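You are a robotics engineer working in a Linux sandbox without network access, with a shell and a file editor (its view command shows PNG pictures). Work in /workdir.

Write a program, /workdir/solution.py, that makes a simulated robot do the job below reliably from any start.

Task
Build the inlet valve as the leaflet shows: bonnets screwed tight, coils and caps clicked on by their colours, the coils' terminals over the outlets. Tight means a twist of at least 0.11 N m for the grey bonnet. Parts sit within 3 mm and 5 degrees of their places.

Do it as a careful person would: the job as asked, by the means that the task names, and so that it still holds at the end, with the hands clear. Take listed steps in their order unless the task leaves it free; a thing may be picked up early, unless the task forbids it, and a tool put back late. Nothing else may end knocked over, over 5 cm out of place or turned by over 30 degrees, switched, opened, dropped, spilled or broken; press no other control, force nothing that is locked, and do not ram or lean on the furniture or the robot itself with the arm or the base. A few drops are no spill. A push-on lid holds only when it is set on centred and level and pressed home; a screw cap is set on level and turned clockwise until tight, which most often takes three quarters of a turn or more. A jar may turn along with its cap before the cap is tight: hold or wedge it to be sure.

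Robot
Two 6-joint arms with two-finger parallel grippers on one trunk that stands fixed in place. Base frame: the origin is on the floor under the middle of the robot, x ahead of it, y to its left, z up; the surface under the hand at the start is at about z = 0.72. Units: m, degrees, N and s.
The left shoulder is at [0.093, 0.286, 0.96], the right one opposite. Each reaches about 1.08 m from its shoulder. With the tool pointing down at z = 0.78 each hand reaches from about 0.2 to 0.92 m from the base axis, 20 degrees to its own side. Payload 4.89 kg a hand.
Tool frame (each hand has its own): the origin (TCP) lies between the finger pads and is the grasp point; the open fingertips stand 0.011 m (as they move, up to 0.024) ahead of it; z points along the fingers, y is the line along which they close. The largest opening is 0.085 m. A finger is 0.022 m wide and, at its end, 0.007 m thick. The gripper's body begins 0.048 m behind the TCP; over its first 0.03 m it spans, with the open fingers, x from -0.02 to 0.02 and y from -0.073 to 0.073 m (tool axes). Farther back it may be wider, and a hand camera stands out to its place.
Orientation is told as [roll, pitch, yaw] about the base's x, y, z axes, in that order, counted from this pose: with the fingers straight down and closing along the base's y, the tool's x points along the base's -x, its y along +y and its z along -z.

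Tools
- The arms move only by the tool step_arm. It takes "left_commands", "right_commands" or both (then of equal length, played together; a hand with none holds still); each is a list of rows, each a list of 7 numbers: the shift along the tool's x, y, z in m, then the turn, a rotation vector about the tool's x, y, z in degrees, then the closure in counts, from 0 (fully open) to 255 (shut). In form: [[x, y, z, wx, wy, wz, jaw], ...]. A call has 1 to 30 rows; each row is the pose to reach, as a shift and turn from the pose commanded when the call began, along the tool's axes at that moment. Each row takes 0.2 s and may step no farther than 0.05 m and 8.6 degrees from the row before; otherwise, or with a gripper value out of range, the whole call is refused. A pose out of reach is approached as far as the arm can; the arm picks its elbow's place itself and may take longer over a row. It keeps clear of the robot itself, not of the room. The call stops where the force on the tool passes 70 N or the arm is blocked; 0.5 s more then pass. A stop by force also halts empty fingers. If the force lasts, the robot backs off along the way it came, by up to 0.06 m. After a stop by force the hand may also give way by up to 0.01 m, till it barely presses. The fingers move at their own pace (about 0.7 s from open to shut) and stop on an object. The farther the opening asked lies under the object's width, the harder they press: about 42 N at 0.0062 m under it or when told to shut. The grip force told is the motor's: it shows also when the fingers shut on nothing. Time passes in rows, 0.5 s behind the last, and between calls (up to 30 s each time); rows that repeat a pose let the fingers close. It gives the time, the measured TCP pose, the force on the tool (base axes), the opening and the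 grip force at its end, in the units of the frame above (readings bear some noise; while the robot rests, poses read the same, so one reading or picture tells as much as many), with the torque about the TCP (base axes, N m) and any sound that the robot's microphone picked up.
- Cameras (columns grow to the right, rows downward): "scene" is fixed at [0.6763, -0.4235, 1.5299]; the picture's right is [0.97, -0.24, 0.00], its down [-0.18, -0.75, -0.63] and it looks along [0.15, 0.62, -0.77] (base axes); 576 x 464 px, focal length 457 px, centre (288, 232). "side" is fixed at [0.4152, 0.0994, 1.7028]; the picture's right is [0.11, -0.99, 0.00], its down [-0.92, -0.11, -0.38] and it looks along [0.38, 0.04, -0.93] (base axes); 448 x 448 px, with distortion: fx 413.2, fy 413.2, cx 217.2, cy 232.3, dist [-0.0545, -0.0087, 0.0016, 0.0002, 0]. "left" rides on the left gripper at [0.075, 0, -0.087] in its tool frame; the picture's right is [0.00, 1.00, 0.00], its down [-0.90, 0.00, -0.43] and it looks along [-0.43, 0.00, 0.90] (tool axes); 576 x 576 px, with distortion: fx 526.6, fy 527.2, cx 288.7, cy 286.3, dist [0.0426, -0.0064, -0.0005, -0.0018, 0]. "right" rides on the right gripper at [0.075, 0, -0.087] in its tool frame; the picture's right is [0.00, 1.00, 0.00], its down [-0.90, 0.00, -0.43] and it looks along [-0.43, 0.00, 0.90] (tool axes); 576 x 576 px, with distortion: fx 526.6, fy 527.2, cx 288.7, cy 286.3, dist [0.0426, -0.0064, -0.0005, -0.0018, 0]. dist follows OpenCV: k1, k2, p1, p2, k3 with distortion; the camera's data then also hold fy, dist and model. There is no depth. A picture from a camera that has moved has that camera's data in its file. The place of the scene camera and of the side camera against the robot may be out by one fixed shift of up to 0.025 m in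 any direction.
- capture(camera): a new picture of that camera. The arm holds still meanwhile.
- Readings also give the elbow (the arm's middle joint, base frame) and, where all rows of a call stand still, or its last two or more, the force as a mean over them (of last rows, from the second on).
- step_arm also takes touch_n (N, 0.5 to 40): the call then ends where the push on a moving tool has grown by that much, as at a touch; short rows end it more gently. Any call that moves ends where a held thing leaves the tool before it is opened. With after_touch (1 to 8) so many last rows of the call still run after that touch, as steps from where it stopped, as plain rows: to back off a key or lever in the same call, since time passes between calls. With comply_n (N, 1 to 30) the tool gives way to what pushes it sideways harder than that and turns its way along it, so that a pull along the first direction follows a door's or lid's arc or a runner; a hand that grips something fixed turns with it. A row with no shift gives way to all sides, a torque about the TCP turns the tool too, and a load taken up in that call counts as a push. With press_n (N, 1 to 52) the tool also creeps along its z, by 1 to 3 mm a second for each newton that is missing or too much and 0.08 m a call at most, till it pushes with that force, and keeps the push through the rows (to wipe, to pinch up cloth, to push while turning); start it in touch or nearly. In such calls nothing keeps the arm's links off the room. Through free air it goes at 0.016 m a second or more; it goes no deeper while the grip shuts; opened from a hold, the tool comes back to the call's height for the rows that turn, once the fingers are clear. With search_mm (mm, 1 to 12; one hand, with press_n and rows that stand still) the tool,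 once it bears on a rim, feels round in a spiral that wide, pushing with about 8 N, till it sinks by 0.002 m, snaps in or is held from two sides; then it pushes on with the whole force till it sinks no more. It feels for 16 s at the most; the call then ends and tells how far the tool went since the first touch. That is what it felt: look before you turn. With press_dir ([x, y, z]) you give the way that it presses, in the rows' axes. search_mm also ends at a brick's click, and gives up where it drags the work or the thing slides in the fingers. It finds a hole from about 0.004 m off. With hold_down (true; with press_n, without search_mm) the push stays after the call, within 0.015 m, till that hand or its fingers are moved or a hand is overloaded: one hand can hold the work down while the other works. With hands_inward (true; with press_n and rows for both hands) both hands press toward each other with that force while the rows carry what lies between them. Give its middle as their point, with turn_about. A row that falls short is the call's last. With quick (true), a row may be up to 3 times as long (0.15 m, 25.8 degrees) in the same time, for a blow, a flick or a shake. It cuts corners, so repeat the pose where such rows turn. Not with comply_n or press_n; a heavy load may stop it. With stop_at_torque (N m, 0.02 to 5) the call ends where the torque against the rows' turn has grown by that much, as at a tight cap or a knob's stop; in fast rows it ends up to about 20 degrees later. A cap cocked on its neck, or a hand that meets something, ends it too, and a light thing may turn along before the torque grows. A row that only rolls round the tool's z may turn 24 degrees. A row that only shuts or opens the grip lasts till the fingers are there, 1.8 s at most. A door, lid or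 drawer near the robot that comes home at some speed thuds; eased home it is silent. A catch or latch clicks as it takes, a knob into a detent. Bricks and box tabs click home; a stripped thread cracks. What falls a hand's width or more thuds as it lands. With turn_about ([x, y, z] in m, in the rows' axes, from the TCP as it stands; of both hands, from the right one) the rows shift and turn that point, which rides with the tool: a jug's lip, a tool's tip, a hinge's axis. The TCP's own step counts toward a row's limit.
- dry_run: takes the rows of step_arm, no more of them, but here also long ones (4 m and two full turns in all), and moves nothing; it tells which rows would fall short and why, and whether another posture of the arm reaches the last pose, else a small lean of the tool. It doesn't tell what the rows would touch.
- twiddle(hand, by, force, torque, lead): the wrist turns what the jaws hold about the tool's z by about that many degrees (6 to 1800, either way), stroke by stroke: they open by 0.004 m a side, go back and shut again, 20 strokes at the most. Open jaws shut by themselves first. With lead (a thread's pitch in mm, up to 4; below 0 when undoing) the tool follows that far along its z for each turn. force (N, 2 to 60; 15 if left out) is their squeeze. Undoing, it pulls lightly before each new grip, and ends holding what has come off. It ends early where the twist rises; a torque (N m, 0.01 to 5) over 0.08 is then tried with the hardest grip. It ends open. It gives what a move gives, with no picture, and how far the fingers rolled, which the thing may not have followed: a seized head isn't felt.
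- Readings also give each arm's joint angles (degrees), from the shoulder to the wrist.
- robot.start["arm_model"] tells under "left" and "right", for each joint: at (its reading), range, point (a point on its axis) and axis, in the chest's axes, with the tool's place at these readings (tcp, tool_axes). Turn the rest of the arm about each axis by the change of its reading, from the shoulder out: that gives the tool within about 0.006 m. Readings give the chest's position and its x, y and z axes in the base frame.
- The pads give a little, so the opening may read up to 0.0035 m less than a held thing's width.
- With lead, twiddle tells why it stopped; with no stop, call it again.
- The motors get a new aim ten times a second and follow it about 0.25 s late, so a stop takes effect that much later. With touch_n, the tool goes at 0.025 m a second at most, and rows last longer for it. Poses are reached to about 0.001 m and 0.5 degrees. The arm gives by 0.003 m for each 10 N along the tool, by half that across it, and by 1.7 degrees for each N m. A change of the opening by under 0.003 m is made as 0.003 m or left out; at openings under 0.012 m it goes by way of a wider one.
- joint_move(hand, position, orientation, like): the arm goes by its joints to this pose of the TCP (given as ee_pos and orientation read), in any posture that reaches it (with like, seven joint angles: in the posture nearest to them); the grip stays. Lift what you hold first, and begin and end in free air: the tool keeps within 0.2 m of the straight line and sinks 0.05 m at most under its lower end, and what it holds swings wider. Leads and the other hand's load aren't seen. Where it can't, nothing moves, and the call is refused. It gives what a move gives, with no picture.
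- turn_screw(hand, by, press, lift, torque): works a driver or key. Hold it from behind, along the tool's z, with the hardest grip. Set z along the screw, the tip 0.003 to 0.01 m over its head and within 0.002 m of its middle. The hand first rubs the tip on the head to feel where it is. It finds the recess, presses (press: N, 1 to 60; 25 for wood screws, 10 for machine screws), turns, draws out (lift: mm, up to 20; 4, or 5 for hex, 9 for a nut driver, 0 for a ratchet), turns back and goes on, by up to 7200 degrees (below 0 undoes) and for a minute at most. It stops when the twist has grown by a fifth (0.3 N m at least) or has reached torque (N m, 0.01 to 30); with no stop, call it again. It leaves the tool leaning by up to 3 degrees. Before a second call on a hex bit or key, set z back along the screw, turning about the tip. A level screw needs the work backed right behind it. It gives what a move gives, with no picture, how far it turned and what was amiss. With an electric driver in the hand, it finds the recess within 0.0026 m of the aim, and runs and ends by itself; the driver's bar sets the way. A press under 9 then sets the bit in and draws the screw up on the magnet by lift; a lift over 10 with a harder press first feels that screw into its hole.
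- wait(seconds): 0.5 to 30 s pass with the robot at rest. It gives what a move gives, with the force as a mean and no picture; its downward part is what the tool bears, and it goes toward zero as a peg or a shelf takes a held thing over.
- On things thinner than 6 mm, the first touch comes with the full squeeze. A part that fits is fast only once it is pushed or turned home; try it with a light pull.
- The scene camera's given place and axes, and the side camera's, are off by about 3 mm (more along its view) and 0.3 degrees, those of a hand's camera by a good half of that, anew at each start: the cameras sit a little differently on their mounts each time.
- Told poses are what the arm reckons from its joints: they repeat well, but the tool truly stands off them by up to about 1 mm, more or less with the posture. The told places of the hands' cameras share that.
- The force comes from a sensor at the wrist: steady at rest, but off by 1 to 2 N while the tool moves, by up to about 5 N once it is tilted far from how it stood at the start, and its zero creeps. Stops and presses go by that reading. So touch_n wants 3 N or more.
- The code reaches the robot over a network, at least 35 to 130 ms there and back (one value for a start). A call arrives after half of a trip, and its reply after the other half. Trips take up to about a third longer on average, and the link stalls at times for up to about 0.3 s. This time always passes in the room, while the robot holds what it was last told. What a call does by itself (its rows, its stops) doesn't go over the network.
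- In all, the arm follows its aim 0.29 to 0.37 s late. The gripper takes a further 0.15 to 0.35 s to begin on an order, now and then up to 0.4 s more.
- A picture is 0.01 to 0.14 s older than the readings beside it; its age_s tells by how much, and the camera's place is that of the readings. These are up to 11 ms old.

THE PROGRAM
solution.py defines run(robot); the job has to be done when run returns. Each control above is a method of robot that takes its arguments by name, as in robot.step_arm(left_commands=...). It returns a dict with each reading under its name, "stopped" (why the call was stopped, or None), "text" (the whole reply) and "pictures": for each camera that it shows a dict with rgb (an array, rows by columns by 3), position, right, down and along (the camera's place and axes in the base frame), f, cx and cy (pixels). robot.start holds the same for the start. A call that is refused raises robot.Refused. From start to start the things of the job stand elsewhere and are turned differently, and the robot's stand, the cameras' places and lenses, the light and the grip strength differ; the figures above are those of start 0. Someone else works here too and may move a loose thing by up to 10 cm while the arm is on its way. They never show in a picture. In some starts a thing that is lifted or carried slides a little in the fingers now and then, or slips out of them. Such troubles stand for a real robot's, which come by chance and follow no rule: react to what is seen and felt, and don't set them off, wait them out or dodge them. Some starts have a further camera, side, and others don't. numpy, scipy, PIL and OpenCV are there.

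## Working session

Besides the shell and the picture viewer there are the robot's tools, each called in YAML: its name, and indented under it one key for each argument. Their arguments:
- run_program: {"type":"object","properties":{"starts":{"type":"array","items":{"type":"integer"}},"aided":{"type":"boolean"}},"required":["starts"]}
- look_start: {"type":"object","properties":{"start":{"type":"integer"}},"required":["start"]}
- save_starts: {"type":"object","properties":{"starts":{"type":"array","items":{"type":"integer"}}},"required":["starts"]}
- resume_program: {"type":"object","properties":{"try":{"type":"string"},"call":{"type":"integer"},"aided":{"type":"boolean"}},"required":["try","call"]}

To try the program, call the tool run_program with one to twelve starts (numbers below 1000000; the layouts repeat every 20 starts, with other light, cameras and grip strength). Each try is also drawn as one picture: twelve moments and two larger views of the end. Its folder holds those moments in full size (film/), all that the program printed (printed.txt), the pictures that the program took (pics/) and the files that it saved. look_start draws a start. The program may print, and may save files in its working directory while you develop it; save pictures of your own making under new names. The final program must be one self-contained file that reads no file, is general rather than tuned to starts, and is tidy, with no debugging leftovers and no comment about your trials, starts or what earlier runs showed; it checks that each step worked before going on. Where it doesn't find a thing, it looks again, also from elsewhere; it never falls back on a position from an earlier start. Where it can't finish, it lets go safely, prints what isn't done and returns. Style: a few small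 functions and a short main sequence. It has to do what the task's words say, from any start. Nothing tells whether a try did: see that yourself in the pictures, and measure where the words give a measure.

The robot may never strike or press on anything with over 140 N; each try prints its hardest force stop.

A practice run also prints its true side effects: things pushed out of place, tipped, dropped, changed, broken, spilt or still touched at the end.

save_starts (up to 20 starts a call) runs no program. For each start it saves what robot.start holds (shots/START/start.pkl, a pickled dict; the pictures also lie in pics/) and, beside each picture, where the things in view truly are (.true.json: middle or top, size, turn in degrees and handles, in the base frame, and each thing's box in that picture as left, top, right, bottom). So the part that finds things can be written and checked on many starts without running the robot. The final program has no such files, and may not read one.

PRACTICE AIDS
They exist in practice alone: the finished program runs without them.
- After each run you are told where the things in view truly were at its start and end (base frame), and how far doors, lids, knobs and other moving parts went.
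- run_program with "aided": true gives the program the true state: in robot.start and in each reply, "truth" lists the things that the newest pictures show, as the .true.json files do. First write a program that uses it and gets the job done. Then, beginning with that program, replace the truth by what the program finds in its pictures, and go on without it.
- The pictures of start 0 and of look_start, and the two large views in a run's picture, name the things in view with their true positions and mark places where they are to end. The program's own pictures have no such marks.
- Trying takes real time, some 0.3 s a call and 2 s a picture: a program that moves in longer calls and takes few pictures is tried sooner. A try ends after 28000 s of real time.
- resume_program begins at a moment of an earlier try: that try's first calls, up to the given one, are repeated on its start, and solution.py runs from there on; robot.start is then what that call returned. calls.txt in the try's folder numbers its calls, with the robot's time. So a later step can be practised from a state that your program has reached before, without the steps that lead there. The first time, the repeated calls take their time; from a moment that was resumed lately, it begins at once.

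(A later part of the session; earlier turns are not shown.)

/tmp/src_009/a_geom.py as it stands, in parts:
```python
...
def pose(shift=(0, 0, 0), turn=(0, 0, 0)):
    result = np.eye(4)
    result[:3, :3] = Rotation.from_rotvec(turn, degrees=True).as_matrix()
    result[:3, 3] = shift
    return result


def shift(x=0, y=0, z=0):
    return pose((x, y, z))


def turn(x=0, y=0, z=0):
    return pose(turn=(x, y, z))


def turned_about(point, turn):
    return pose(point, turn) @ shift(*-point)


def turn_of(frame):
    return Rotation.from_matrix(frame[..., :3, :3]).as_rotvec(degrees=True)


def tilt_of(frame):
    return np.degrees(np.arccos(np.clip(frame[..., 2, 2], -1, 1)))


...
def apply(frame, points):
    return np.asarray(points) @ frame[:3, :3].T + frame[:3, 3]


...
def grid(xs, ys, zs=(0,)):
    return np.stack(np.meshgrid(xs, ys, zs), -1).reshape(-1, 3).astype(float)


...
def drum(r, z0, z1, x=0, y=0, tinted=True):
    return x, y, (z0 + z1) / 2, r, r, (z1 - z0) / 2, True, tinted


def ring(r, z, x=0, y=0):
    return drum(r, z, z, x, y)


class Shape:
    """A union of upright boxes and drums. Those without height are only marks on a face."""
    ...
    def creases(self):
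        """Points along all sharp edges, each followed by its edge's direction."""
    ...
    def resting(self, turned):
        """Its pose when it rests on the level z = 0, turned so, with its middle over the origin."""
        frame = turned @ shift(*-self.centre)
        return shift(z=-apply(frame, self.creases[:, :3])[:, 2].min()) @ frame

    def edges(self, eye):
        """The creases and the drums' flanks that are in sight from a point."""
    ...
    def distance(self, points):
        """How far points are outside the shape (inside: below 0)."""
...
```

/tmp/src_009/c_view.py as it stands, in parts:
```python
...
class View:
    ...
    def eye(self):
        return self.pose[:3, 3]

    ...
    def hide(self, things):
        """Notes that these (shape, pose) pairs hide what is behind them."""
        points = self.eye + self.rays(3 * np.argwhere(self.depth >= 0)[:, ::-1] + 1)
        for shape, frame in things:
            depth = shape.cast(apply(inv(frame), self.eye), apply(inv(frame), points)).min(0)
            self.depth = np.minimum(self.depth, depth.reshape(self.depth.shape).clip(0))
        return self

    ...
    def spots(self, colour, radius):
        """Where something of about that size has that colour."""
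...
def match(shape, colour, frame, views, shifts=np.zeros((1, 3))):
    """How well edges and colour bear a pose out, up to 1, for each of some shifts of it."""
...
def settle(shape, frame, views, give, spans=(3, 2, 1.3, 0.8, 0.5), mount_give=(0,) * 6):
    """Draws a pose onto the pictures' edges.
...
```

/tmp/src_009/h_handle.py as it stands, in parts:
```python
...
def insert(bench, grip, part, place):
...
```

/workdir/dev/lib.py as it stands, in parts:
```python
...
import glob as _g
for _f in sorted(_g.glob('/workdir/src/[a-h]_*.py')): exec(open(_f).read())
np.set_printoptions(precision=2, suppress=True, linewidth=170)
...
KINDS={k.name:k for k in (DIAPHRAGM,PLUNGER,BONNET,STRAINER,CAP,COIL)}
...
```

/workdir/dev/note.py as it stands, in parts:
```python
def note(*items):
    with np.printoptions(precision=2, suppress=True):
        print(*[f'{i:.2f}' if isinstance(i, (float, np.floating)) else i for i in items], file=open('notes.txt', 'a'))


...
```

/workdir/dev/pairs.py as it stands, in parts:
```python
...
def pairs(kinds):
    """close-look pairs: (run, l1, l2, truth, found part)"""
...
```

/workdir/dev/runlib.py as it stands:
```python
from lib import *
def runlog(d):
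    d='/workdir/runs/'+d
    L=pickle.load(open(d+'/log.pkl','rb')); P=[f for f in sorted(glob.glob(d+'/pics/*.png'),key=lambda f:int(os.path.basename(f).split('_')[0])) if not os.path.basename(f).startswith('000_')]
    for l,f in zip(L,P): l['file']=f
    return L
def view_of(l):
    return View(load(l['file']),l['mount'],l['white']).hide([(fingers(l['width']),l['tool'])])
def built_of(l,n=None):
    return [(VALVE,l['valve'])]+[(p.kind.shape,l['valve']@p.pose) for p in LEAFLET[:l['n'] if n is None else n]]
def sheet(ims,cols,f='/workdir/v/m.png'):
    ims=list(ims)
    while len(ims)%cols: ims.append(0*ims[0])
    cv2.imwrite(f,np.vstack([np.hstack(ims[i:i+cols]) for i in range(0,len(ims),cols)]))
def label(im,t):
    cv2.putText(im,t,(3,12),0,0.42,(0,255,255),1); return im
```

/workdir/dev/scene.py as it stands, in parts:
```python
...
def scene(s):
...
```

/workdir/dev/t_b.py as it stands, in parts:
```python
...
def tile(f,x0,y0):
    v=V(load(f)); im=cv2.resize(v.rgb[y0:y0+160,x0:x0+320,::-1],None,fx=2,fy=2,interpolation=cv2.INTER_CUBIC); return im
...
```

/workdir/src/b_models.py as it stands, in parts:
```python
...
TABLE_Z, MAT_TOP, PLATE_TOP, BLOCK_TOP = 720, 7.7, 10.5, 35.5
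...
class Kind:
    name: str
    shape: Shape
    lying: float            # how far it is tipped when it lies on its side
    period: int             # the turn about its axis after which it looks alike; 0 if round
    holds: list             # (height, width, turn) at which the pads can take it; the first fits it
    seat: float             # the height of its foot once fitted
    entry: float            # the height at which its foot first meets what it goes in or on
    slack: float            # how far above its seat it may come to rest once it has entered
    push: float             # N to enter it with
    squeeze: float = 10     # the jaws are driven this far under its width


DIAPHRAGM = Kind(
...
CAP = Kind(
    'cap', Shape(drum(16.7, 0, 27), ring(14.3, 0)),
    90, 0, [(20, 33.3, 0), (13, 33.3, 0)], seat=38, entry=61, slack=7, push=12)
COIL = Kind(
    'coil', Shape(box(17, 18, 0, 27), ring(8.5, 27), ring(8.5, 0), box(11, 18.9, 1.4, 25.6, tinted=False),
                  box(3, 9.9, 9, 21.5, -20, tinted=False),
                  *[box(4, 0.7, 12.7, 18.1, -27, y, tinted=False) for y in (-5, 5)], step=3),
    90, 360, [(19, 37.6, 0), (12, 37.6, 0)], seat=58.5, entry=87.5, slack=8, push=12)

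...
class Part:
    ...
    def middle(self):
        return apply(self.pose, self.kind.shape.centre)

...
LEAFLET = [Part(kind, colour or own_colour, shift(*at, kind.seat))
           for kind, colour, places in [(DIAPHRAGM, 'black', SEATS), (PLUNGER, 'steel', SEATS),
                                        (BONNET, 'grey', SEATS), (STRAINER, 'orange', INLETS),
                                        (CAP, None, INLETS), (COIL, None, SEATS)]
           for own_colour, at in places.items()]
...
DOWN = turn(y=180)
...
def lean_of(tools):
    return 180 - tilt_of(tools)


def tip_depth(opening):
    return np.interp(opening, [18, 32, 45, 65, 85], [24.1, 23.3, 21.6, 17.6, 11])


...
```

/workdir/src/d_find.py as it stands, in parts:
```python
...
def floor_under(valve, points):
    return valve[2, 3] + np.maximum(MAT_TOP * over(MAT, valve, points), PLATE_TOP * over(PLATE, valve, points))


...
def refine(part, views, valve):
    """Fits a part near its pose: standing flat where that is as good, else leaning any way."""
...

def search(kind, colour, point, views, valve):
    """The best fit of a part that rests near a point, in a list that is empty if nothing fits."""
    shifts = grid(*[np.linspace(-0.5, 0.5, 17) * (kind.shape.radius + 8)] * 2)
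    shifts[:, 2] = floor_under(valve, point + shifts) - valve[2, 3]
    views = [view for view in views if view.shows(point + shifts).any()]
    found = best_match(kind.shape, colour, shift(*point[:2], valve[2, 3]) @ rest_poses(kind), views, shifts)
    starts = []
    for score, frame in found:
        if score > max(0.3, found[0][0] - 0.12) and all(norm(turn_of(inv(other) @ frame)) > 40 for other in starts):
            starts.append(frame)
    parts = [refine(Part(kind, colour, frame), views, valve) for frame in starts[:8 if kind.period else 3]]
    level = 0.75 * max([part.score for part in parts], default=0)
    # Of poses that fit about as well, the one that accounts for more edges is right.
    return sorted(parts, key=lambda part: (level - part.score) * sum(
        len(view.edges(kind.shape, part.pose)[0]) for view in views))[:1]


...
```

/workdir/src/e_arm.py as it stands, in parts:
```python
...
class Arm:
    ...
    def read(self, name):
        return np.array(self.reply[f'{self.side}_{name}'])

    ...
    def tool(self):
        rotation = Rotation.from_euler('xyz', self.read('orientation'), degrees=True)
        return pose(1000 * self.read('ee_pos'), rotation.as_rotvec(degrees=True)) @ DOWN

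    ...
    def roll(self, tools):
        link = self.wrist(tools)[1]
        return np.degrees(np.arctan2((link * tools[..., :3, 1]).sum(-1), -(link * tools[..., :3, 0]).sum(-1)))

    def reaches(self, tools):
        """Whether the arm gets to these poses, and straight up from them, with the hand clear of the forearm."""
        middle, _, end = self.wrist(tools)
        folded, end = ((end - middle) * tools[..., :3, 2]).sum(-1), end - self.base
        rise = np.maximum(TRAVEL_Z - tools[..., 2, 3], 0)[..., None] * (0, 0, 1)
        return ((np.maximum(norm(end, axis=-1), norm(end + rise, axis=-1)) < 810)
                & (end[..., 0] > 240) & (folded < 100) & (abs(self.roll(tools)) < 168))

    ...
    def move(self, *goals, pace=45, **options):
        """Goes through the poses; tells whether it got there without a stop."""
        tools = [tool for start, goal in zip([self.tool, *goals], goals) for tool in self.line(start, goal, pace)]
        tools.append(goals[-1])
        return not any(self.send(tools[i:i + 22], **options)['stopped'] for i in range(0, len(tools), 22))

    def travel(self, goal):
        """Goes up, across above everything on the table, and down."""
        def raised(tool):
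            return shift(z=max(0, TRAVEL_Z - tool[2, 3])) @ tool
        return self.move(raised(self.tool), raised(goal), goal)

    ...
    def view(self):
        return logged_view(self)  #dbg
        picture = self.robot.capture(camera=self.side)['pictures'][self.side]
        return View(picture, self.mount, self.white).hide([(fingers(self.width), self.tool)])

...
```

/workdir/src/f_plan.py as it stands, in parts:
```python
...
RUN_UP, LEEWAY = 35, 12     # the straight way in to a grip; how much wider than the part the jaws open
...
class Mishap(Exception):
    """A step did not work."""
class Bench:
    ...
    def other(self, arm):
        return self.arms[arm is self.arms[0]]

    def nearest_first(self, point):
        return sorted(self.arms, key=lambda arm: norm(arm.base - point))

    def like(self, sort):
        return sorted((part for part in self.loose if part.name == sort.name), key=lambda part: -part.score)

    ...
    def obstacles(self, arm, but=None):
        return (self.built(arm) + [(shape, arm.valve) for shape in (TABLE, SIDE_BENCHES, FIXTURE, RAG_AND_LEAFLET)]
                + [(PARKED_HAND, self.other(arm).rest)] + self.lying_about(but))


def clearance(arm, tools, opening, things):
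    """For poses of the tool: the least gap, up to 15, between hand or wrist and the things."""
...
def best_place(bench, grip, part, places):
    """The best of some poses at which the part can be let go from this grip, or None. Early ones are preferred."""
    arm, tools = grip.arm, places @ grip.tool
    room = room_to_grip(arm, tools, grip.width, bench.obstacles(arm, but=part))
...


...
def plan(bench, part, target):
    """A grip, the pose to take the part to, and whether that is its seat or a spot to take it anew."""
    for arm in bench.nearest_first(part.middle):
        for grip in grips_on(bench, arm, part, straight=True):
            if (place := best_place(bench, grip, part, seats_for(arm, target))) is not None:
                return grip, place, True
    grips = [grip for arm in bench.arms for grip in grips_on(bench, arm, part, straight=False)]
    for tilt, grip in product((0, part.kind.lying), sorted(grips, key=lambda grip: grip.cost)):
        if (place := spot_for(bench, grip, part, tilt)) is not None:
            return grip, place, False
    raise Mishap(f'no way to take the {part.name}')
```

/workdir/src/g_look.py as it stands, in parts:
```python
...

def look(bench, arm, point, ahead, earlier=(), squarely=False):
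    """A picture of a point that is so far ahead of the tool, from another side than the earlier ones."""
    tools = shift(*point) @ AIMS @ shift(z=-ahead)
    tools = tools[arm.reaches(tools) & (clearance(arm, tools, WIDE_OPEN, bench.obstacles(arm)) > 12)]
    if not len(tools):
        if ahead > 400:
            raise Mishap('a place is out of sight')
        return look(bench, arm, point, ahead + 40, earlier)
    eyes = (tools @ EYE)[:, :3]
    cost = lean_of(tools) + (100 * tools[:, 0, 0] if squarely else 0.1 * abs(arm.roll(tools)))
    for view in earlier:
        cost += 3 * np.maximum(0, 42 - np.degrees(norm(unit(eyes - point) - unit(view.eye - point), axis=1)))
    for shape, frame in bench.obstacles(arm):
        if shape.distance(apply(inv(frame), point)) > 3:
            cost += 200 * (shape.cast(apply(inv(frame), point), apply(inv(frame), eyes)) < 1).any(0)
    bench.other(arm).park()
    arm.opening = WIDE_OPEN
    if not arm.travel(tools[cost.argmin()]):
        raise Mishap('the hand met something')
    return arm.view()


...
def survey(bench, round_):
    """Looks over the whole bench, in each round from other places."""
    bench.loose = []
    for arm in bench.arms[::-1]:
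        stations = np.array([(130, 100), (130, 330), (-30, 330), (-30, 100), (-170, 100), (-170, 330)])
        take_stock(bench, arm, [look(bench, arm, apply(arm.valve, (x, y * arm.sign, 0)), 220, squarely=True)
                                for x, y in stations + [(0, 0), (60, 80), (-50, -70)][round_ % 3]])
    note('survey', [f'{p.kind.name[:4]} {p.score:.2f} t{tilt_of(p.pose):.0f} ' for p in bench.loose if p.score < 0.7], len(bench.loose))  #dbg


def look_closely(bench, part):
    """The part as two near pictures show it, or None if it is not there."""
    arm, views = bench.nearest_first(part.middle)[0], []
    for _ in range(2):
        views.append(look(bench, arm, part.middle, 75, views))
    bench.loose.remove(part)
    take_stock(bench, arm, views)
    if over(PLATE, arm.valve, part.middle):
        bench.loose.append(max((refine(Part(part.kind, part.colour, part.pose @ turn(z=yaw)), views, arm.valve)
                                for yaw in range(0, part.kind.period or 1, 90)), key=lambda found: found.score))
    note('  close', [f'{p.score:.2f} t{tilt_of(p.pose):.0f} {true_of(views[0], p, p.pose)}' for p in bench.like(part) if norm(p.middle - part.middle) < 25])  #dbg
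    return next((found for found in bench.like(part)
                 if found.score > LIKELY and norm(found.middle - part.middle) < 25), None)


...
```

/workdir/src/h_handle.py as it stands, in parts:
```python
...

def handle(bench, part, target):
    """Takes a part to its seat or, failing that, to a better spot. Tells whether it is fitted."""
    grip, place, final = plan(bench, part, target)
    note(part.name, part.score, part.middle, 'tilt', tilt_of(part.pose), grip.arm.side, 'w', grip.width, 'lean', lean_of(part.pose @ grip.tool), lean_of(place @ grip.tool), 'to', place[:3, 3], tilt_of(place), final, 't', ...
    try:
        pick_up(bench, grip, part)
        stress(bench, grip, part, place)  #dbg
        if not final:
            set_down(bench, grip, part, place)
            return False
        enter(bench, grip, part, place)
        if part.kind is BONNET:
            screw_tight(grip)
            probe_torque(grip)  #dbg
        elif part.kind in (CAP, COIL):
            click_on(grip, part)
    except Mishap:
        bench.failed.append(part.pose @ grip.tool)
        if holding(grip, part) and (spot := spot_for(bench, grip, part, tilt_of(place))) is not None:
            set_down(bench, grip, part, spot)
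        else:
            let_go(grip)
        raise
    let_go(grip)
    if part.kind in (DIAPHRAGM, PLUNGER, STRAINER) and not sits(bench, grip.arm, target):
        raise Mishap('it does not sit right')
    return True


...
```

View /workdir/v/m.png

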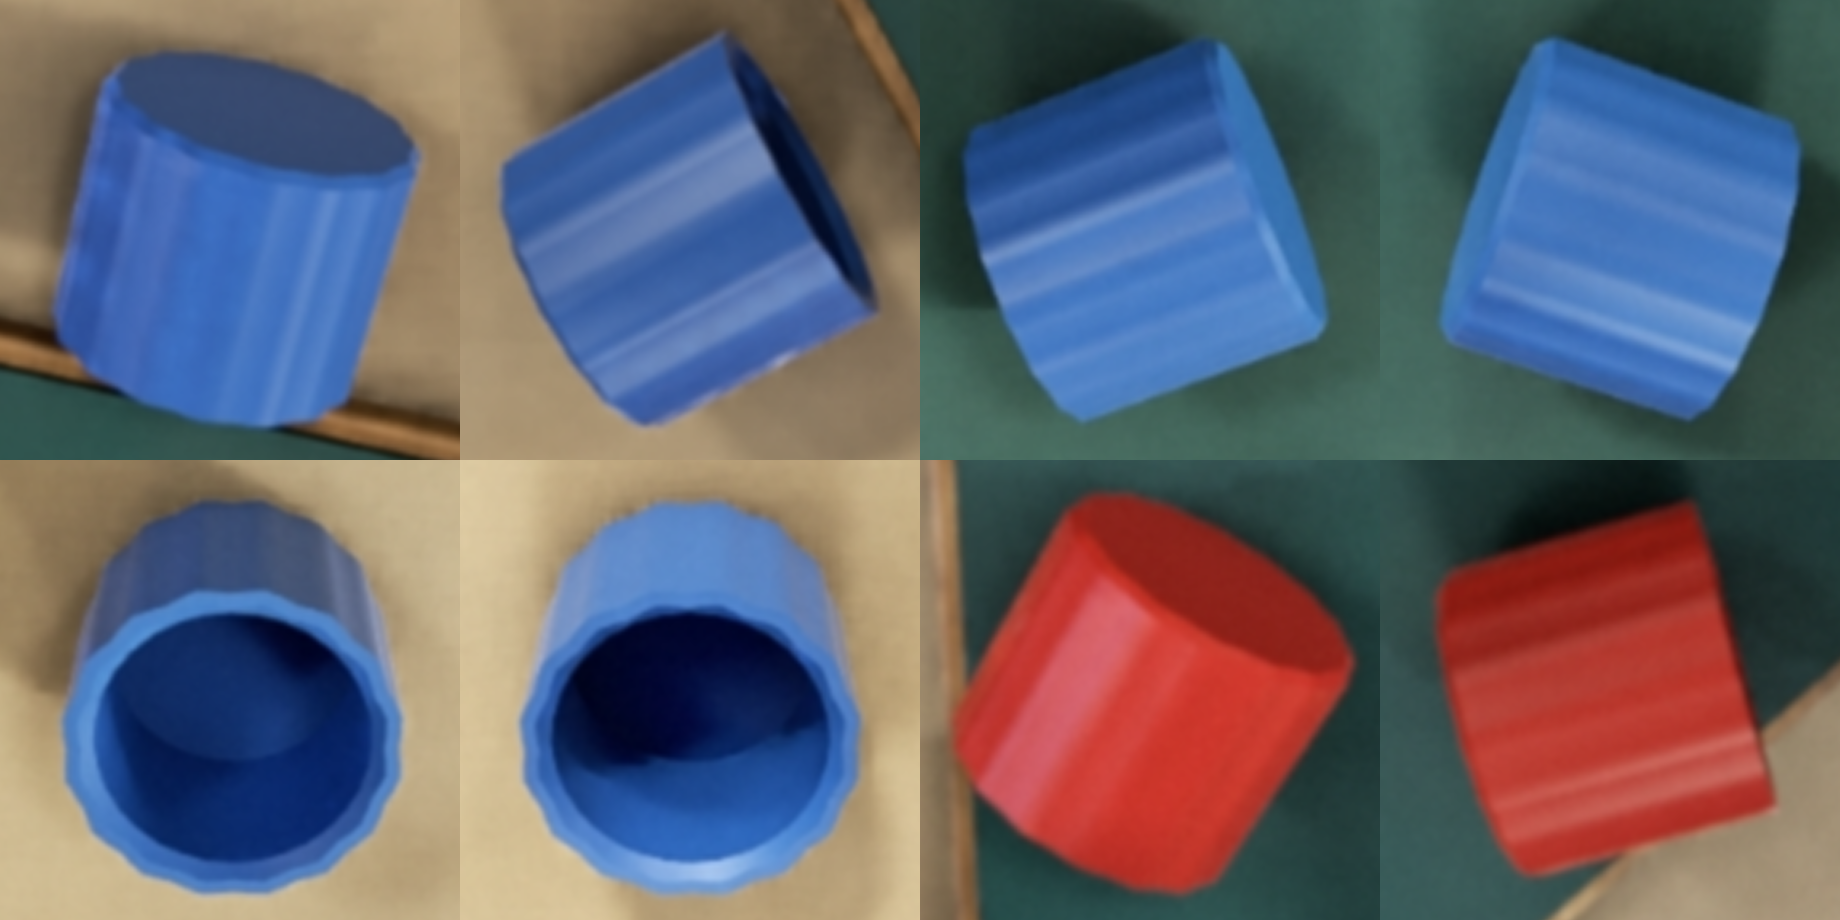

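```bash
cd /workdir && cp -r src /tmp/src_v11 && python3 - <<'E'
def sub(p, old, new):
    s=open(p).read(); assert s.count(old)==1,(p,old,s.count(old)); open(p,'w').write(s.replace(old,new))
sub('src/b_models.py','''    'cap', Shape(drum(16.7, 0, 27), ring(14.3, 0)),
    90, 0, [(20, 33.3, 0), (13, 33.3, 0)], seat=38, entry=61, slack=7, push=12)''',
'''    'cap', Shape(drum(16.6, 0, 25.6), drum(15.3, 25.6, 27), ring(13.6, 1.5), hidden_by=Shape(drum(16.6, 1.4, 25.6))),
    90, 0, [(20, 33.3, 0), (13, 33.3, 0)], seat=38, entry=61, slack=7, push=12, ends=(0, 0, 1))'''.replace('drum(15.3, 25.6, 27)','ring(15.3, 27)'))
sub('src/b_models.py','entry=87.5, slack=8, push=12)','entry=87.5, slack=8, push=12, ends=(1, 0, 0))')
sub('src/b_models.py','''    squeeze: float = 10     # the jaws are driven this far under its width
''','''    squeeze: float = 10     # the jaws are driven this far under its width
    ends: tuple = (0, 0, 0)     # if it looks much the same turned over: the axis whose ends tell which way it is
''')
sub('src/d_find.py','''    level = 0.75 * max([part.score for part in parts], default=0)
    # Of poses that fit about as well, the one that accounts for more edges is right.
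    return sorted(parts, key=lambda part: (level - part.score) * sum(
        len(view.edges(kind.shape, part.pose)[0]) for view in views))[:1]
''','''    level = 0.75 * max([part.score for part in parts], default=0)
    # Of poses that fit about as well, the one that accounts for more edges is right.
    parts.sort(key=lambda part: (level - part.score) * edge_count(kind.shape, part.pose, views))
    return [right_way_round(part, views, valve) if any(kind.ends) else part for part in parts[:1]]
''')
sub('src/d_find.py','''def search(kind''','''def edge_count(shape, frame, views):
    return sum(len(view.edges(shape, frame)[0]) for view in views)


def right_way_round(part, views, valve):
    """The part as it is or turned over about one of its axes, whichever its edges bear out best."""
    shape = part.kind.shape
    twins = [part.pose @ turned_about(shape.centre, 180 * axis) for axis in np.eye(4)[:, 1:]]
    twins = [settle(shape, twin, views, (1, 1, 1, 0, 0, 0), (1, 0.5)) for twin in twins[:4 if part.kind.period else 2]]
    best = np.argmax([(match(shape, None, twin, views)[0] - 0.4) * edge_count(shape, twin, views) for twin in twins])
    return refine(Part(part.kind, part.colour, twins[best]), views, valve) if best else part


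def search(kind''')
sub('src/g_look.py','''def look(bench, arm, point, ahead, earlier=(), squarely=False):
    """A picture of a point that is so far ahead of the tool, from another side than the earlier ones."""''',
'''def look(bench, arm, point, ahead, earlier=(), side=(0, 0)):
    """A picture of a point that is so far ahead of the tool, from a given side or another than the earlier ones."""''')
sub('src/g_look.py','''    cost = lean_of(tools) + (100 * tools[:, 0, 0] if squarely else 0.1 * abs(arm.roll(tools)))''',
'''    cost = lean_of(tools) + 0.1 * abs(arm.roll(tools)) - 100 * tools[:, :2, 0] @ side''')
sub('src/g_look.py','220, squarely=True)','220, side=(-1, 0))')
sub('src/g_look.py','''def look_closely(bench, part):
    """The part as two near pictures show it, or None if it is not there."""
    arm, views = bench.nearest_first(part.middle)[0], []
    for _ in range(2):
        views.append(look(bench, arm, part.middle, 75, views))
''','''def close_views(bench, arm, part):
    """Two near pictures of a part from different sides. One in which something hides it is taken anew."""
    views, scores, shifts = [], [], grid(*[range(-16, 17)] * 2)
    for end in (1, -1, 0, 0):
        if len(views) < 2 or sorted(scores)[-2] < 0.6 * max(scores):
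            views.append(look(bench, arm, part.middle, 75, views, end * part.pose[:2, :3] @ part.kind.ends))
            scores.append(match(part.kind.shape, part.colour, part.pose, views[-1:], shifts).max())
    if len(views) > 2: note('  views', np.array(scores))  #dbg
    return [views[i] for i in np.argsort(scores)[-2:]]


def look_closely(bench, part):
    """The part as near pictures show it, or None if it is not there."""
    arm = bench.nearest_first(part.middle)[0]
    views = close_views(bench, arm, part)
''')
sub('src/f_plan.py','''    """A grip, the pose to take the part to, and whether that is its seat or a spot to take it anew."""''',
'''    """A grip, the pose to take the part to, and whether that is its seat or a spot to take it anew; or None."""''')
sub('src/f_plan.py','''            return grip, place, False
    raise Mishap(f'no way to take the {part.name}')
''','''            return grip, place, False
    return None


def plan_push(bench, arm, part, target):
    """For a part that is hemmed in: where the shut fingers start, and the shift after which it can be taken."""
    shape, things = part.kind.shape, bench.obstacles(arm)
    points = apply(part.pose, shape.creases[:, :3]) + (0, 0, 2)
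    for length, yaw in product((30, 50, 80), range(0, 360, 15)):
        way = turn(z=yaw)[:3, 0]
        swept = points + np.arange(0, length + 1, 5)[:, None, None] * way
        gaps = np.array([other.distance(apply(inv(frame), swept)).min(1) for other, frame in things])
        if (gaps < gaps[:, :1].clip(max=0) - 0.5).any():
            continue
        for height, spin in product(points[:, 2].min() + (1, 9), range(0, 360, 90)):
            tools = np.array([pose((*part.middle[:2], height + tip_depth(0)) + along * way, (0, 0, yaw + spin)) @ DOWN
                              for along in range(-60, length, 2)])
            tools = tools[np.argmax(clearance(arm, tools, 0, [(shape, part.pose)]) < 1) - 1:][:length // 2 + 2]
            if len(tools) > 1 and arm.reaches(tools).all() and clearance(arm, tools, 0, things).min() > 1:
                if plan(bench, Part(part.kind, part.colour, shift(*(length - 8) * way) @ part.pose), target):
                    return tools[0], shift(*length * way)
                break
    raise Mishap('there is no way to take it')
''')
sub('src/h_handle.py','''def handle(bench, part, target):
    """Takes a part to its seat or, failing that, to a better spot. Tells whether it is fitted."""
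    grip, place, final = plan(bench, part, target)
''','''def push_free(bench, part, target):
    """Slides a part away from what hems it in."""
    arm = bench.nearest_first(part.middle)[0]
    bench.loose.remove(part)
    start, way = plan_push(bench, arm, part, target)
    note('PUSH', part.name, part.middle, way[:3, 3])  #dbg
    arm.opening = 0
    if arm.travel(start @ shift(z=-RUN_UP)):
        arm.move(start, way @ start, pace=3, touch_n=6)
    bench.loose.append(Part(part.kind, part.colour, way @ part.pose, 1))


def handle(bench, part, target):
    """Takes a part to its seat or, failing that, to a better spot. Tells whether it is fitted."""
    if not (planned := plan(bench, part, target)):
        push_free(bench, part, target)
        return False
    grip, place, final = planned
''')
E
cat > dev/t13.py <<'E'
from pairs import *
P=pairs(['coil','cap'])
def ev(shape,f,views):
    f=settle(shape, f, views, (1, 1, 1, 0, 0, 0), (1, 0.5))
    return (match(shape,None,f,views)[0]-.4)*edge_count(shape,f,views)
for d,a,b,t,f in P:
    if f.kind is COIL and t['tilt']==0: continue
    views=[view_of(l).hide(built_of(l)) for l in (a,b)]; sh=f.kind.shape
    g=search(f.kind,f.colour,f.middle+(2,2,0),views,a['valve'])[0]
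    tw=[g.pose@turned_about(sh.centre,180*ax) for ax in np.eye(4)[:,1:]]
    e=np.array([ev(sh,x,views) for x in tw])
    print(d[9:],int(a['t']),f.name,t and t['tilt'],round(tilt_of(g.pose)),round(g.score,2),(g.middle-f.middle).round(1),(e-e[0])[1:4 if f.kind is COIL else 2].round(),end=' | ',flush=True)
E
cat > dev/t14.py <<'E'
from runlib import *
from scene import *
for d,name in (('011_start48','steel plunger'),('011_start54','black diaphragm'),('011_start56','red coil'),('011_start47','red coil')):
    l=[l for l in runlog(d) if l['tag']=='stock'][-1]
    b=scene(int(d[9:])%20); b.loose=[Part(KINDS[n.split()[1]],n.split()[0],p,s) for n,p,s in l['loose']]; b.fitted=LEAFLET[:l['n']]
    for a in b.arms: a.valve=l['valve']
    target=LEAFLET[l['n']]; part=b.like(target)[0]; t0=time.process_time()
    print(d,part.name,part.middle-l['valve'][:3,3],tilt_of(part.pose),part.pose[:3,2],plan(b,part,target))
    b.loose.remove(part)
    try:
        s,w=plan_push(b,b.nearest_first(part.middle)[0],part,target); print('  ',s[:3,3]-part.middle,s[:3,0],w[:3,3],time.process_time()-t0)
    except Mishap as m: print(m,time.process_time()-t0)
b=scene(2); b.loose=[]; a=b.arms[0]
for n in (0,6,9,11,13):
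  target=LEAFLET[n]; b.fitted=LEAFLET[:n]; k=target.kind
  for tr in [turn(z=30)@turn(x=180)]+([turn(z=50)@turn(y=90)@turn(z=s) for s in (0,90,270)]+[turn(y=-50),turn(y=-130)] if k is COIL else []):
    part=Part(k,target.colour,a.valve@shift(100,-220,MAT_TOP)@k.shape.resting(tr)); txt=''
    for i in range(5):
        r=plan(b,part,target)
        if not r: txt+=' NONE'; break
        g,place,final=r; txt+=f" {g.arm.side[0]}(t{tilt_of(part.pose):.0f}>{tilt_of(place):.0f} w{g.width:.0f} {lean_of(part.pose@g.tool):.0f}>{lean_of(place@g.tool):.0f} x{place[2,0]:.0f})"
        if final: break
        part=Part(k,target.colour,place)
    print(target.name,turn_of(tr).round(),txt,flush=True)
E
export OMP_NUM_THREADS=1 OPENBLAS_NUM_THREADS=1; (python3 dev/t13.py > /tmp/a.txt 2>&1 &  python3 dev/t14.py; wait); cat /tmp/a.txt
```

```text
011_start48 steel plunger [ 29.85 125.84  13.22] 91.64165498871698 [-1.   -0.08 -0.03] None
   [-28.     0.    21.71] [-1.  0. -0.] [30.  0.  0.] 1.095042632
011_start54 black diaphragm [ 47.34 210.13  18.19] 103.57868979257445 [-0.8  -0.55 -0.23] None
   [ -6.21 -23.18  16.61] [ 0.97 -0.26 -0.  ] [ 7.76 28.98  0.  ] 0.824795819
011_start56 red coil [  79.34 -244.46   21.2 ] 8.537736462515939e-07 [0. 0. 1.] None
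   [ 25.98 -15.    13.6 ] [ 0.87 -0.5  -0.  ] [-25.98  15.     0.  ] 0.5631193719999996
011_start47 red coil [  71.13 -366.88   12.8 ] 0.0 [0. 0. 1.] None
   [44.   0.  13.6] [ 0.  1. -0.] [-30.   0.   0.] 0.6429220550000001
black diaphragm [174.  47.   0.]  NONE
grey bonnet [174.  47.   0.]  r(t180>105 w38 65>10 x-0) l(t105>0 w16 55>50 x0) r(t0>0 w16 0>0 x0)
orange strainer [174.  47.   0.]  r(t180>90 w19 65>25 x-1) l(t90>0 w14 45>45 x0) r(t0>0 w4 0>0 x0)
red cap [174.  47.   0.]  r(t180>90 w33 65>25 x-1) l(t90>0 w33 45>45 x0) r(t0>0 w33 0>0 x0)
red coil [174.  47.   0.]  r(t180>90 w38 50>40 x-1) l(t90>0 w38 50>40 x0) r(t0>0 w38 0>0 x0)
red coil [-39.  84.  39.]  r(t90>90 w38 10>10 x-1) l(t90>0 w38 50>40 x0) r(t0>0 w38 0>0 x0)
red coil [ 38. 104. 104.]  NONE
red coil [-86.  31. -31.]  NONE
red coil [  0. -50.   0.]  r(t50>0 w38 50>0 x0)
red coil [  -0. -130.   -0.]  r(t130>90 w38 50>10 x1) l(t90>0 w38 55>35 x0) r(t0>0 w38 0>0 x0)
22 1007 red cap 0 0 0.83 [ 0.1 -0.   0.2] [-30.] | 22 1047 red cap 0 0 0.88 [0.  0.1 1.3] [-37.] | 22 1093 blue cap 90 91 0.74 [-0.4  0.   1.3] [-8.] | 22 1132 blue cap 0 0 0.89 [-0.  -0.   1.1] [-38.] | 24 944 red cap 0 0 0.84 [ 0.  -0.1  0.3] [-35.] | 24 987 blue cap 0 0 0.85 [-0.1  0.1  0.2] [-36.] | 25 969 red cap 0 0 0.82 [ 0.1 -0.1  0.3] [-31.] | 25 1022 blue cap 0 0 0.89 [0.  0.1 0.2] [-42.] | 26 869 red cap 0 0 0.82 [ 0.  -0.1  0.3] [-33.] | 26 906 blue cap 0 0 0.81 [0.1 0.1 0.2] [-29.] | 30 887 red cap 0 0 0.83 [0.1 0.1 0.2] [-28.] | 30 924 blue cap 0 0 0.82 [ 0.  -0.1  1.4] [-32.] | 35 928 red cap 0 0 0.85 [0.  0.  0.2] [-34.] | 35 976 blue cap 0 0 0.77 [0.1 0.1 0.3] [-26.] | 35 1014 red coil 22 22 0.85 [-0.  -0.   0.9] [-47. -70. -78.] | 38 889 red cap 0 0 0.84 [0.  0.1 0.3] [-31.] | 38 927 blue cap 0 0 0.8 [ 0.1 -0.1  0.2] [-27.] |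 38 963 red coil 13 13 0.9 [-0.   0.   0.7] [-58. -83. -79.] | 39 958 red cap 0 0 0.84 [0.1 0.1 0.3] [-34.] | 39 996 blue cap 0 0 0.87 [-0.  -0.   1.3] [-33.] | 39 1034 red coil 13 13 0.89 [-0.  -0.   0.5] [-54. -74. -68.] | 40 1609 blue cap 0 0 0.83 [0.  0.1 0.1] [-33.] | 40 1738 blue cap 88 91 0.62 [ 0.5 -1.7 -0.6] [-9.] | 40 1771 blue cap 180 180 0.89 [-0.1  0.   0.1] [-30.] | 40 2103 blue cap 180 180 0.87 [-0.1 -0.   0.1] [-27.] | 40 2259 blue cap 180 180 0.88 [-0.1 -0.   0.1] [-30.] | 40 2747 blue cap 180 180 0.88 [-0.1 -0.   0. ] [-36.] | 43 2101 red cap 0 0 0.81 [-0.  0. -0.] [-26.] | 43 2152 blue cap 0 0 0.87 [0.  0.1 0.1] [-32.] | 43 2425 yellow coil 17 17 0.8 [-0.1 -0.   0.2] [-43. -43. -42.] | 47 1708 red cap 0 1 0.82 [-0.   0.1  1.3] [-32.] | 47 1823 red cap 89 91 0.67 [ 0.2 -0.1 -0.3] [-3.] | 47 1856 red cap 0 0 0.88 [ 0. -0. -0.] [-39.] | 47 1891 blue cap 0 0 0.8 [ 0.1 -0.1  0.1] [-33.] | 47 2002 blue cap 0 0 0.79 [0.1 0.1 0.1] [-31.] | 47 2039 red coil 13 14 0.84 [ 0.  0. -0.] [-18. -64. -72.] | 51 3048 red cap 0 0 0.81 [ 0.1 -0.1  0.1] [-30.] | 51 3088 blue cap 15 16 0.82 [-0.4 -0.   0.4] [-26.] | 51 3249 red coil 180 180 0.82 [-0.   0.   0.1] [-40. -42. -29.] | 56 1647 red cap 0 0 0.8 [0.  0.1 1.3] [-36.] | 56 1688 blue cap 0 0 0.89 [-0.   0.1  0.1] [-39.] | 56 1725 red coil 12 12 0.82 [-0.  0.  0.] [-37. -78. -82.] | 
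```

```bash
cd /workdir && cat > dev/ed.py <<'E'
def sub(p, old, new):
    p='/workdir/src/'+p+'.py'
    s=open(p).read(); assert s.count(old)==1,(p,old,s.count(old)); open(p,'w').write(s.replace(old,new))
E
python3 - <<'E'
import sys; sys.path.insert(0,'dev')
from ed import sub
sub('b_models',"    holds: list             # (height, width, turn) at which the pads can take it; the first fits it","    holds: list             # where the pads can take it; the first is the one to fit it by")
sub('b_models','''DIAPHRAGM = Kind(''','''def hold(height, width, spin=0, tip=0):
    """A frame on a part's axis along whose y the jaws shut, and the part's width there."""
    return shift(z=height) @ turn(z=spin) @ turn(x=tip), width


DIAPHRAGM = Kind(''')
sub('b_models','''105, 0, [(16, 17, 0), (12, 17, 0)], seat=BLOCK_TOP, entry=43.5, slack=1.6, push=4, squeeze=4.5)''','''105, 0, [hold(16, 17), hold(12, 17), hold(2.5, 24)], seat=BLOCK_TOP, entry=43.5, slack=1.6, push=4, squeeze=4.5)''')
sub('b_models','[(24, 10, 0), (18, 10, 0)]','[hold(24, 10), hold(18, 10)]')
sub('b_models','[(40, 16.4, 0), (45, 16.4, 0), (6, 38, 0)]','[hold(40, 16.4), hold(45, 16.4), hold(6, 38)]')
sub('b_models','[(22, 4, 90), *[(*hold, spin) for hold in ((22, 13.5), (8, 19)) for spin in range(0, 180, 15)]]','[hold(22, 4, 90), *[hold(*at, spin) for at in ((22, 13.5), (8, 19)) for spin in range(0, 180, 15)]]')
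sub('b_models','[(20, 33.3, 0), (13, 33.3, 0)]','[hold(20, 33.3), hold(13, 33.3)]')
sub('b_models','''[(19, 37.6, 0), (12, 37.6, 0)], seat''','''[hold(19, 37.6), hold(12, 37.6), hold(13.5, 27, -90, 90)],
    seat''')
sub('f_plan','''    for rank, (height, width, spin) in enumerate(kind.holds[:1 if straight else None]):
        tools = np.tile(shift(z=height), (len(yaw), 1, 1))
        tools[:, :3, :3] = Rotation.from_euler('ZY', np.c_[yaw + spin, slant + 180], degrees=True).as_matrix()
''','''    for rank, (frame, width) in enumerate(kind.holds[:1 if straight else None]):
        tools = np.tile(frame, (len(yaw), 1, 1))
        tools[:, :3, :3] = frame[:3, :3] @ Rotation.from_euler('ZY', np.c_[yaw, slant + 180], degrees=True).as_matrix()
''')
sub('f_plan','''    spin = np.degrees(np.arctan2(grip.tool[1, 2], grip.tool[0, 2]))''','''    spin = 0 if part.kind is COIL else np.degrees(np.arctan2(grip.tool[1, 2], grip.tool[0, 2]))''')
sub('f_plan','product((0, part.kind.lying), sorted','product((0, part.kind.lying, 180), sorted')
sub('h_handle','0.7 * part.kind.holds[0][1]','0.6 * part.kind.holds[0][1]')
E
cat > dev/t12.py <<'E'
from pairs import *
P=[p for p in pairs(['cap']) if p[3]['tilt']==0 and tilt_of(p[4].pose)<.1]
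D=[]
for d,a,b,t,f in P:
    g=f.pose.copy(); fl=floor_under(a['valve'],f.middle); print(round(g[2,3]-fl,1),end=' '); g[2,3]=fl
    D.append(([view_of(a),view_of(b)],g))
rs=np.arange(14.4,17.3,.3); print(); print('    ',rs)
for z in (28.5,28,27.5,27,26.5,26,25.5,25,24.5,24): print(z,np.array([np.mean([match(Shape(ring(r,z)),None,g,v)[0] for v,g in D]) for r in rs]))
E
export OMP_NUM_THREADS=1 OPENBLAS_NUM_THREADS=1; (python3 dev/t12.py > /tmp/a.txt 2>&1 &  python3 dev/t14.py; wait); cat /tmp/a.txt
```

```text
011_start48 steel plunger [ 29.85 125.84  13.22] 91.64165498871698 [-1.   -0.08 -0.03] None
   [-28.     0.    21.71] [-1.  0. -0.] [30.  0.  0.] 1.196859372
011_start54 black diaphragm [ 47.34 210.13  18.19] 103.57868979257445 [-0.8  -0.55 -0.23] (Grip(arm=<lib.Arm object at 0x7fdaf239e210>, tool=array([[  0.57,  -0.  ,   0.82, -18.81],
       [ -0.  ,  -1.  ,  -0.  ,   0.  ],
       [  0.82,   0.  ,  -0.57,   8.34],
       [  0.  ,   0.  ,   0.  ,   1.  ]]), width=24, cost=np.float64(80.8469579829164)), array([[ -0.  ,  -1.  ,   0.  , 619.84],
       [ -0.26,   0.  ,   0.97, -29.92],
       [ -0.97,   0.  ,  -0.26, 733.23],
       [  0.  ,   0.  ,   0.  ,   1.  ]]), False)
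   [ -6.21 -23.18  16.61] [ 0.97 -0.26 -0.  ] [ 7.76 28.98  0.  ] 1.4496614679999997
011_start56 red coil [  79.34 -244.46   21.2 ] 8.537736462515939e-07 [0. 0. 1.] None
   [ 25.98 -15.    13.6 ] [ 0.87 -0.5  -0.  ] [-25.98  15.     0.  ] 0.6340351260000001
011_start47 red coil [  71.13 -366.88   12.8 ] 0.0 [0. 0. 1.] None
   [44.   0.  13.6] [ 0.  1. -0.] [-30.   0.   0.] 0.7737534100000003
black diaphragm [174.  47.   0.]  r(t180>105 w24 65>10 x-0) l(t105>0 w17 65>40 x0) r(t0>0 w17 0>0 x0)
grey bonnet [174.  47.   0.]  r(t180>105 w38 65>10 x-0) l(t105>0 w16 55>50 x0) r(t0>0 w16 0>0 x0)
orange strainer [174.  47.   0.]  r(t180>90 w19 65>25 x-0) l(t90>0 w14 45>45 x0) r(t0>0 w4 0>0 x0)
red cap [174.  47.   0.]  r(t180>90 w33 65>25 x-1) l(t90>0 w33 45>45 x0) r(t0>0 w33 0>0 x0)
red coil [174.  47.   0.]  r(t180>90 w38 50>40 x-1) l(t90>0 w38 50>40 x0) r(t0>0 w38 0>0 x0)
red coil [-39.  84.  39.]  r(t90>90 w38 10>10 x-1) l(t90>0 w38 50>40 x0) r(t0>0 w38 0>0 x0)
red coil [ 38. 104. 104.]  NONE
red coil [-86.  31. -31.]  r(t90>90 w27 25>65 x-1) l(t90>0 w38 50>40 x0) r(t0>0 w38 0>0 x0)
red coil [  0. -50.   0.]  r(t50>0 w38 50>0 x0)
red coil [  -0. -130.   -0.]  r(t130>180 w38 0>50 x-0) l(t180>90 w38 65>25 x-1) r(t90>0 w38 50>40 x0) r(t0>0 w38 0>0 x0)
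-0.2 -1.0 -0.1 -0.1 -0.1 -0.1 -0.1 -0.1 -0.2 -1.4 -0.1 -0.1 -0.1 -0.1 -0.1 0.0 0.0 -0.0 0.0 0.0 0.0 0.0 0.0 
     [14.4 14.7 15.  15.3 15.6 15.9 16.2 16.5 16.8 17.1]
28.5 [0.11 0.23 0.37 0.51 0.6  0.6  0.5  0.39 0.35 0.34]
28 [0.05 0.15 0.32 0.52 0.63 0.64 0.56 0.49 0.46 0.39]
27.5 [0.02 0.08 0.26 0.49 0.61 0.62 0.6  0.61 0.58 0.45]
27 [0.01 0.06 0.22 0.42 0.53 0.56 0.63 0.72 0.69 0.51]
26.5 [0.02 0.08 0.22 0.35 0.42 0.49 0.65 0.79 0.76 0.57]
26 [0.04 0.12 0.22 0.28 0.31 0.42 0.64 0.79 0.77 0.6 ]
25.5 [0.07 0.15 0.22 0.23 0.25 0.37 0.58 0.73 0.72 0.61]
25 [0.11 0.17 0.2  0.2  0.24 0.36 0.51 0.61 0.63 0.59]
24.5 [0.14 0.17 0.18 0.2  0.26 0.36 0.44 0.47 0.52 0.55]
24 [0.15 0.16 0.17 0.22 0.29 0.35 0.37 0.36 0.41 0.48]
```

```bash
cd /workdir && python3 - <<'E'
import sys; sys.path.insert(0,'dev')
from ed import sub
sub('b_models',"Shape(drum(16.6, 0, 25.6), ring(15.3, 27), ring(13.6, 1.5), hidden_by=Shape(drum(16.6, 1.4, 25.6)))","Shape(drum(16.6, 0, 26.3), ring(15.7, 27.7), ring(13.6, 2.2), hidden_by=Shape(drum(16.6, 2.1, 26.3)))")
sub('f_plan','''    spin = 0 if part.kind is COIL else np.degrees(np.arctan2(grip.tool[1, 2], grip.tool[0, 2]))
''','''    spin, yaws = np.degrees(np.arctan2(grip.tool[1, 2], grip.tool[0, 2])), [90 * grip.arm.sign]
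    if part.kind is COIL:       # it lies on its back, with the terminals up
        spin, yaws = 0, (90, -90)
''')
sub('f_plan','''    yaws = [90 * grip.arm.sign] if tilt else range(0, 360, 30)
    return best_place(bench, grip, part, np.array([pose(spot, (0, 0, yaw)) @ rest for spot in spots[:16] for yaw in yaws]))
''','''    places = [pose(spot, (0, 0, yaw)) for spot in spots[:16] for yaw in (yaws if tilt % 180 else range(0, 360, 30))]
    return best_place(bench, grip, part, np.array(places) @ rest)
''')
E
export OMP_NUM_THREADS=1 OPENBLAS_NUM_THREADS=1; (python3 dev/t13.py > /tmp/a.txt 2>&1 &  python3 dev/t14.py | tail -10; wait); cat /tmp/a.txt
```

```text
black diaphragm [174.  47.   0.]  r(t180>105 w24 65>10 x-0) l(t105>0 w17 65>40 x0) r(t0>0 w17 0>0 x0)
grey bonnet [174.  47.   0.]  r(t180>105 w38 65>10 x-0) l(t105>0 w16 55>50 x0) r(t0>0 w16 0>0 x0)
orange strainer [174.  47.   0.]  r(t180>90 w19 65>25 x-0) l(t90>0 w14 45>45 x0) r(t0>0 w4 0>0 x0)
red cap [174.  47.   0.]  r(t180>90 w33 65>25 x-1) l(t90>0 w33 45>45 x0) r(t0>0 w33 0>0 x0)
red coil [174.  47.   0.]  r(t180>90 w38 50>40 x-1) l(t90>0 w38 50>40 x0) r(t0>0 w38 0>0 x0)
red coil [-39.  84.  39.]  r(t90>90 w38 10>10 x-1) r(t90>0 w38 50>40 x0) r(t0>0 w38 0>0 x0)
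red coil [ 38. 104. 104.]  NONE
red coil [-86.  31. -31.]  r(t90>90 w27 25>65 x-1) l(t90>0 w38 50>40 x0) r(t0>0 w38 0>0 x0)
red coil [  0. -50.   0.]  r(t50>0 w38 50>0 x0)
red coil [  -0. -130.   -0.]  r(t130>180 w38 0>50 x-0) l(t180>90 w38 50>40 x-1) l(t90>0 w38 50>40 x0) r(t0>0 w38 0>0 x0)
22 1007 red cap 0 0 0.89 [ 0.  -0.   0.2] [-46.] | 22 1047 red cap 0 0 0.92 [0.  0.2 1.2] [-51.] | 22 1093 blue cap 90 90 0.8 [-0.   0.   1.1] [-39.] | 22 1132 blue cap 0 0 0.93 [-0. -0.  1.] [-51.] | 24 944 red cap 0 0 0.89 [0.  0.  0.1] [-40.] | 24 987 blue cap 0 0 0.89 [-0.1  0.1  0.1] [-44.] | 25 969 red cap 0 0 0.88 [ 0.1 -0.   0.2] [-39.] | 25 1022 blue cap 0 0 0.92 [-0.   0.1  0.1] [-48.] | 26 869 red cap 0 0 0.88 [-0.   0.   0.1] [-41.] | 26 906 blue cap 0 0 0.87 [0.1 0.1 0.1] [-41.] | 30 887 red cap 0 0 0.89 [0.  0.  0.2] [-42.] | 30 924 blue cap 0 0 0.87 [-0.1 -0.1  1.4] [-44.] | 35 928 red cap 0 0 0.9 [-0.   0.   0.1] [-44.] | 35 976 blue cap 0 0 0.86 [0.  0.1 0.1] [-41.] | 35 1014 red coil 22 22 0.85 [-0.  -0.   0.9] [-47. -70. -78.] | 38 889 red cap 0 0 0.9 [0.  0.  0.1] [-40.] | 38 927 blue cap 0 0 0.86 [-0.  -0.   0.1] [-36.] | 38 963 red coil 13 13 0.9 [-0.   0.   0.7] [-58. -83. -79.] | 39 958 red cap 0 0 0.88 [0.  0.1 0.1] [-42.] | 39 996 blue cap 0 0 0.9 [-0.1 -0.1  1.3] [-45.] | 39 1034 red coil 13 13 0.89 [-0.  -0.   0.5] [-54. -74. -68.] | 40 1609 blue cap 0 0 0.91 [0.  0.1 0. ] [-45.] | 40 1738 blue cap 88 84 0.66 [ 0.9 -1.  -0.5] [-17.] | 40 1771 blue cap 180 180 0.89 [-0.1 -0.   0.1] [-22.] | 40 2103 blue cap 180 180 0.87 [-0.1 -0.   0.1] [-21.] | 40 2259 blue cap 180 180 0.88 [-0.  -0.   0.1] [-24.] | 40 2747 blue cap 180 180 0.88 [-0. -0.  0.] [-23.] | 43 2101 red cap 0 0 0.86 [-0.1  0.1 -0.1] [-40.] | 43 2152 blue cap 0 0 0.9 [0.  0.1 0. ] [-45.] | 43 2425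 yellow coil 17 17 0.8 [-0.1 -0.   0.2] [-43. -43. -42.] | 47 1708 red cap 0 0 0.87 [-0.   0.   0.2] [-37.] | 47 1823 red cap 89 88 0.72 [ 0.  -0.  -0.2] [-11.] | 47 1856 red cap 0 0 0.91 [-0.  -0.1 -0.1] [-47.] | 47 1891 blue cap 0 0 0.85 [-0.  0.  0.] [-41.] | 47 2002 blue cap 0 0 0.87 [0. 0. 0.] [-43.] | 47 2039 red coil 13 14 0.84 [ 0.  0. -0.] [-18. -64. -72.] | 51 3048 red cap 0 0 0.87 [0.  0.1 0. ] [-41.] | 51 3088 blue cap 15 15 0.85 [-0.2 -0.1 -0.1] [-36.] | 51 3249 red coil 180 180 0.82 [-0.   0.   0.1] [-40. -42. -29.] | 56 1647 red cap 0 0 0.86 [ 0.1 -0.   0.2] [-42.] | 56 1688 blue cap 0 0 0.92 [-0.1  0.   0. ] [-48.] | 56 1725 red coil 12 12 0.82 [-0.  0.  0.] [-37. -78. -82.] | 
```

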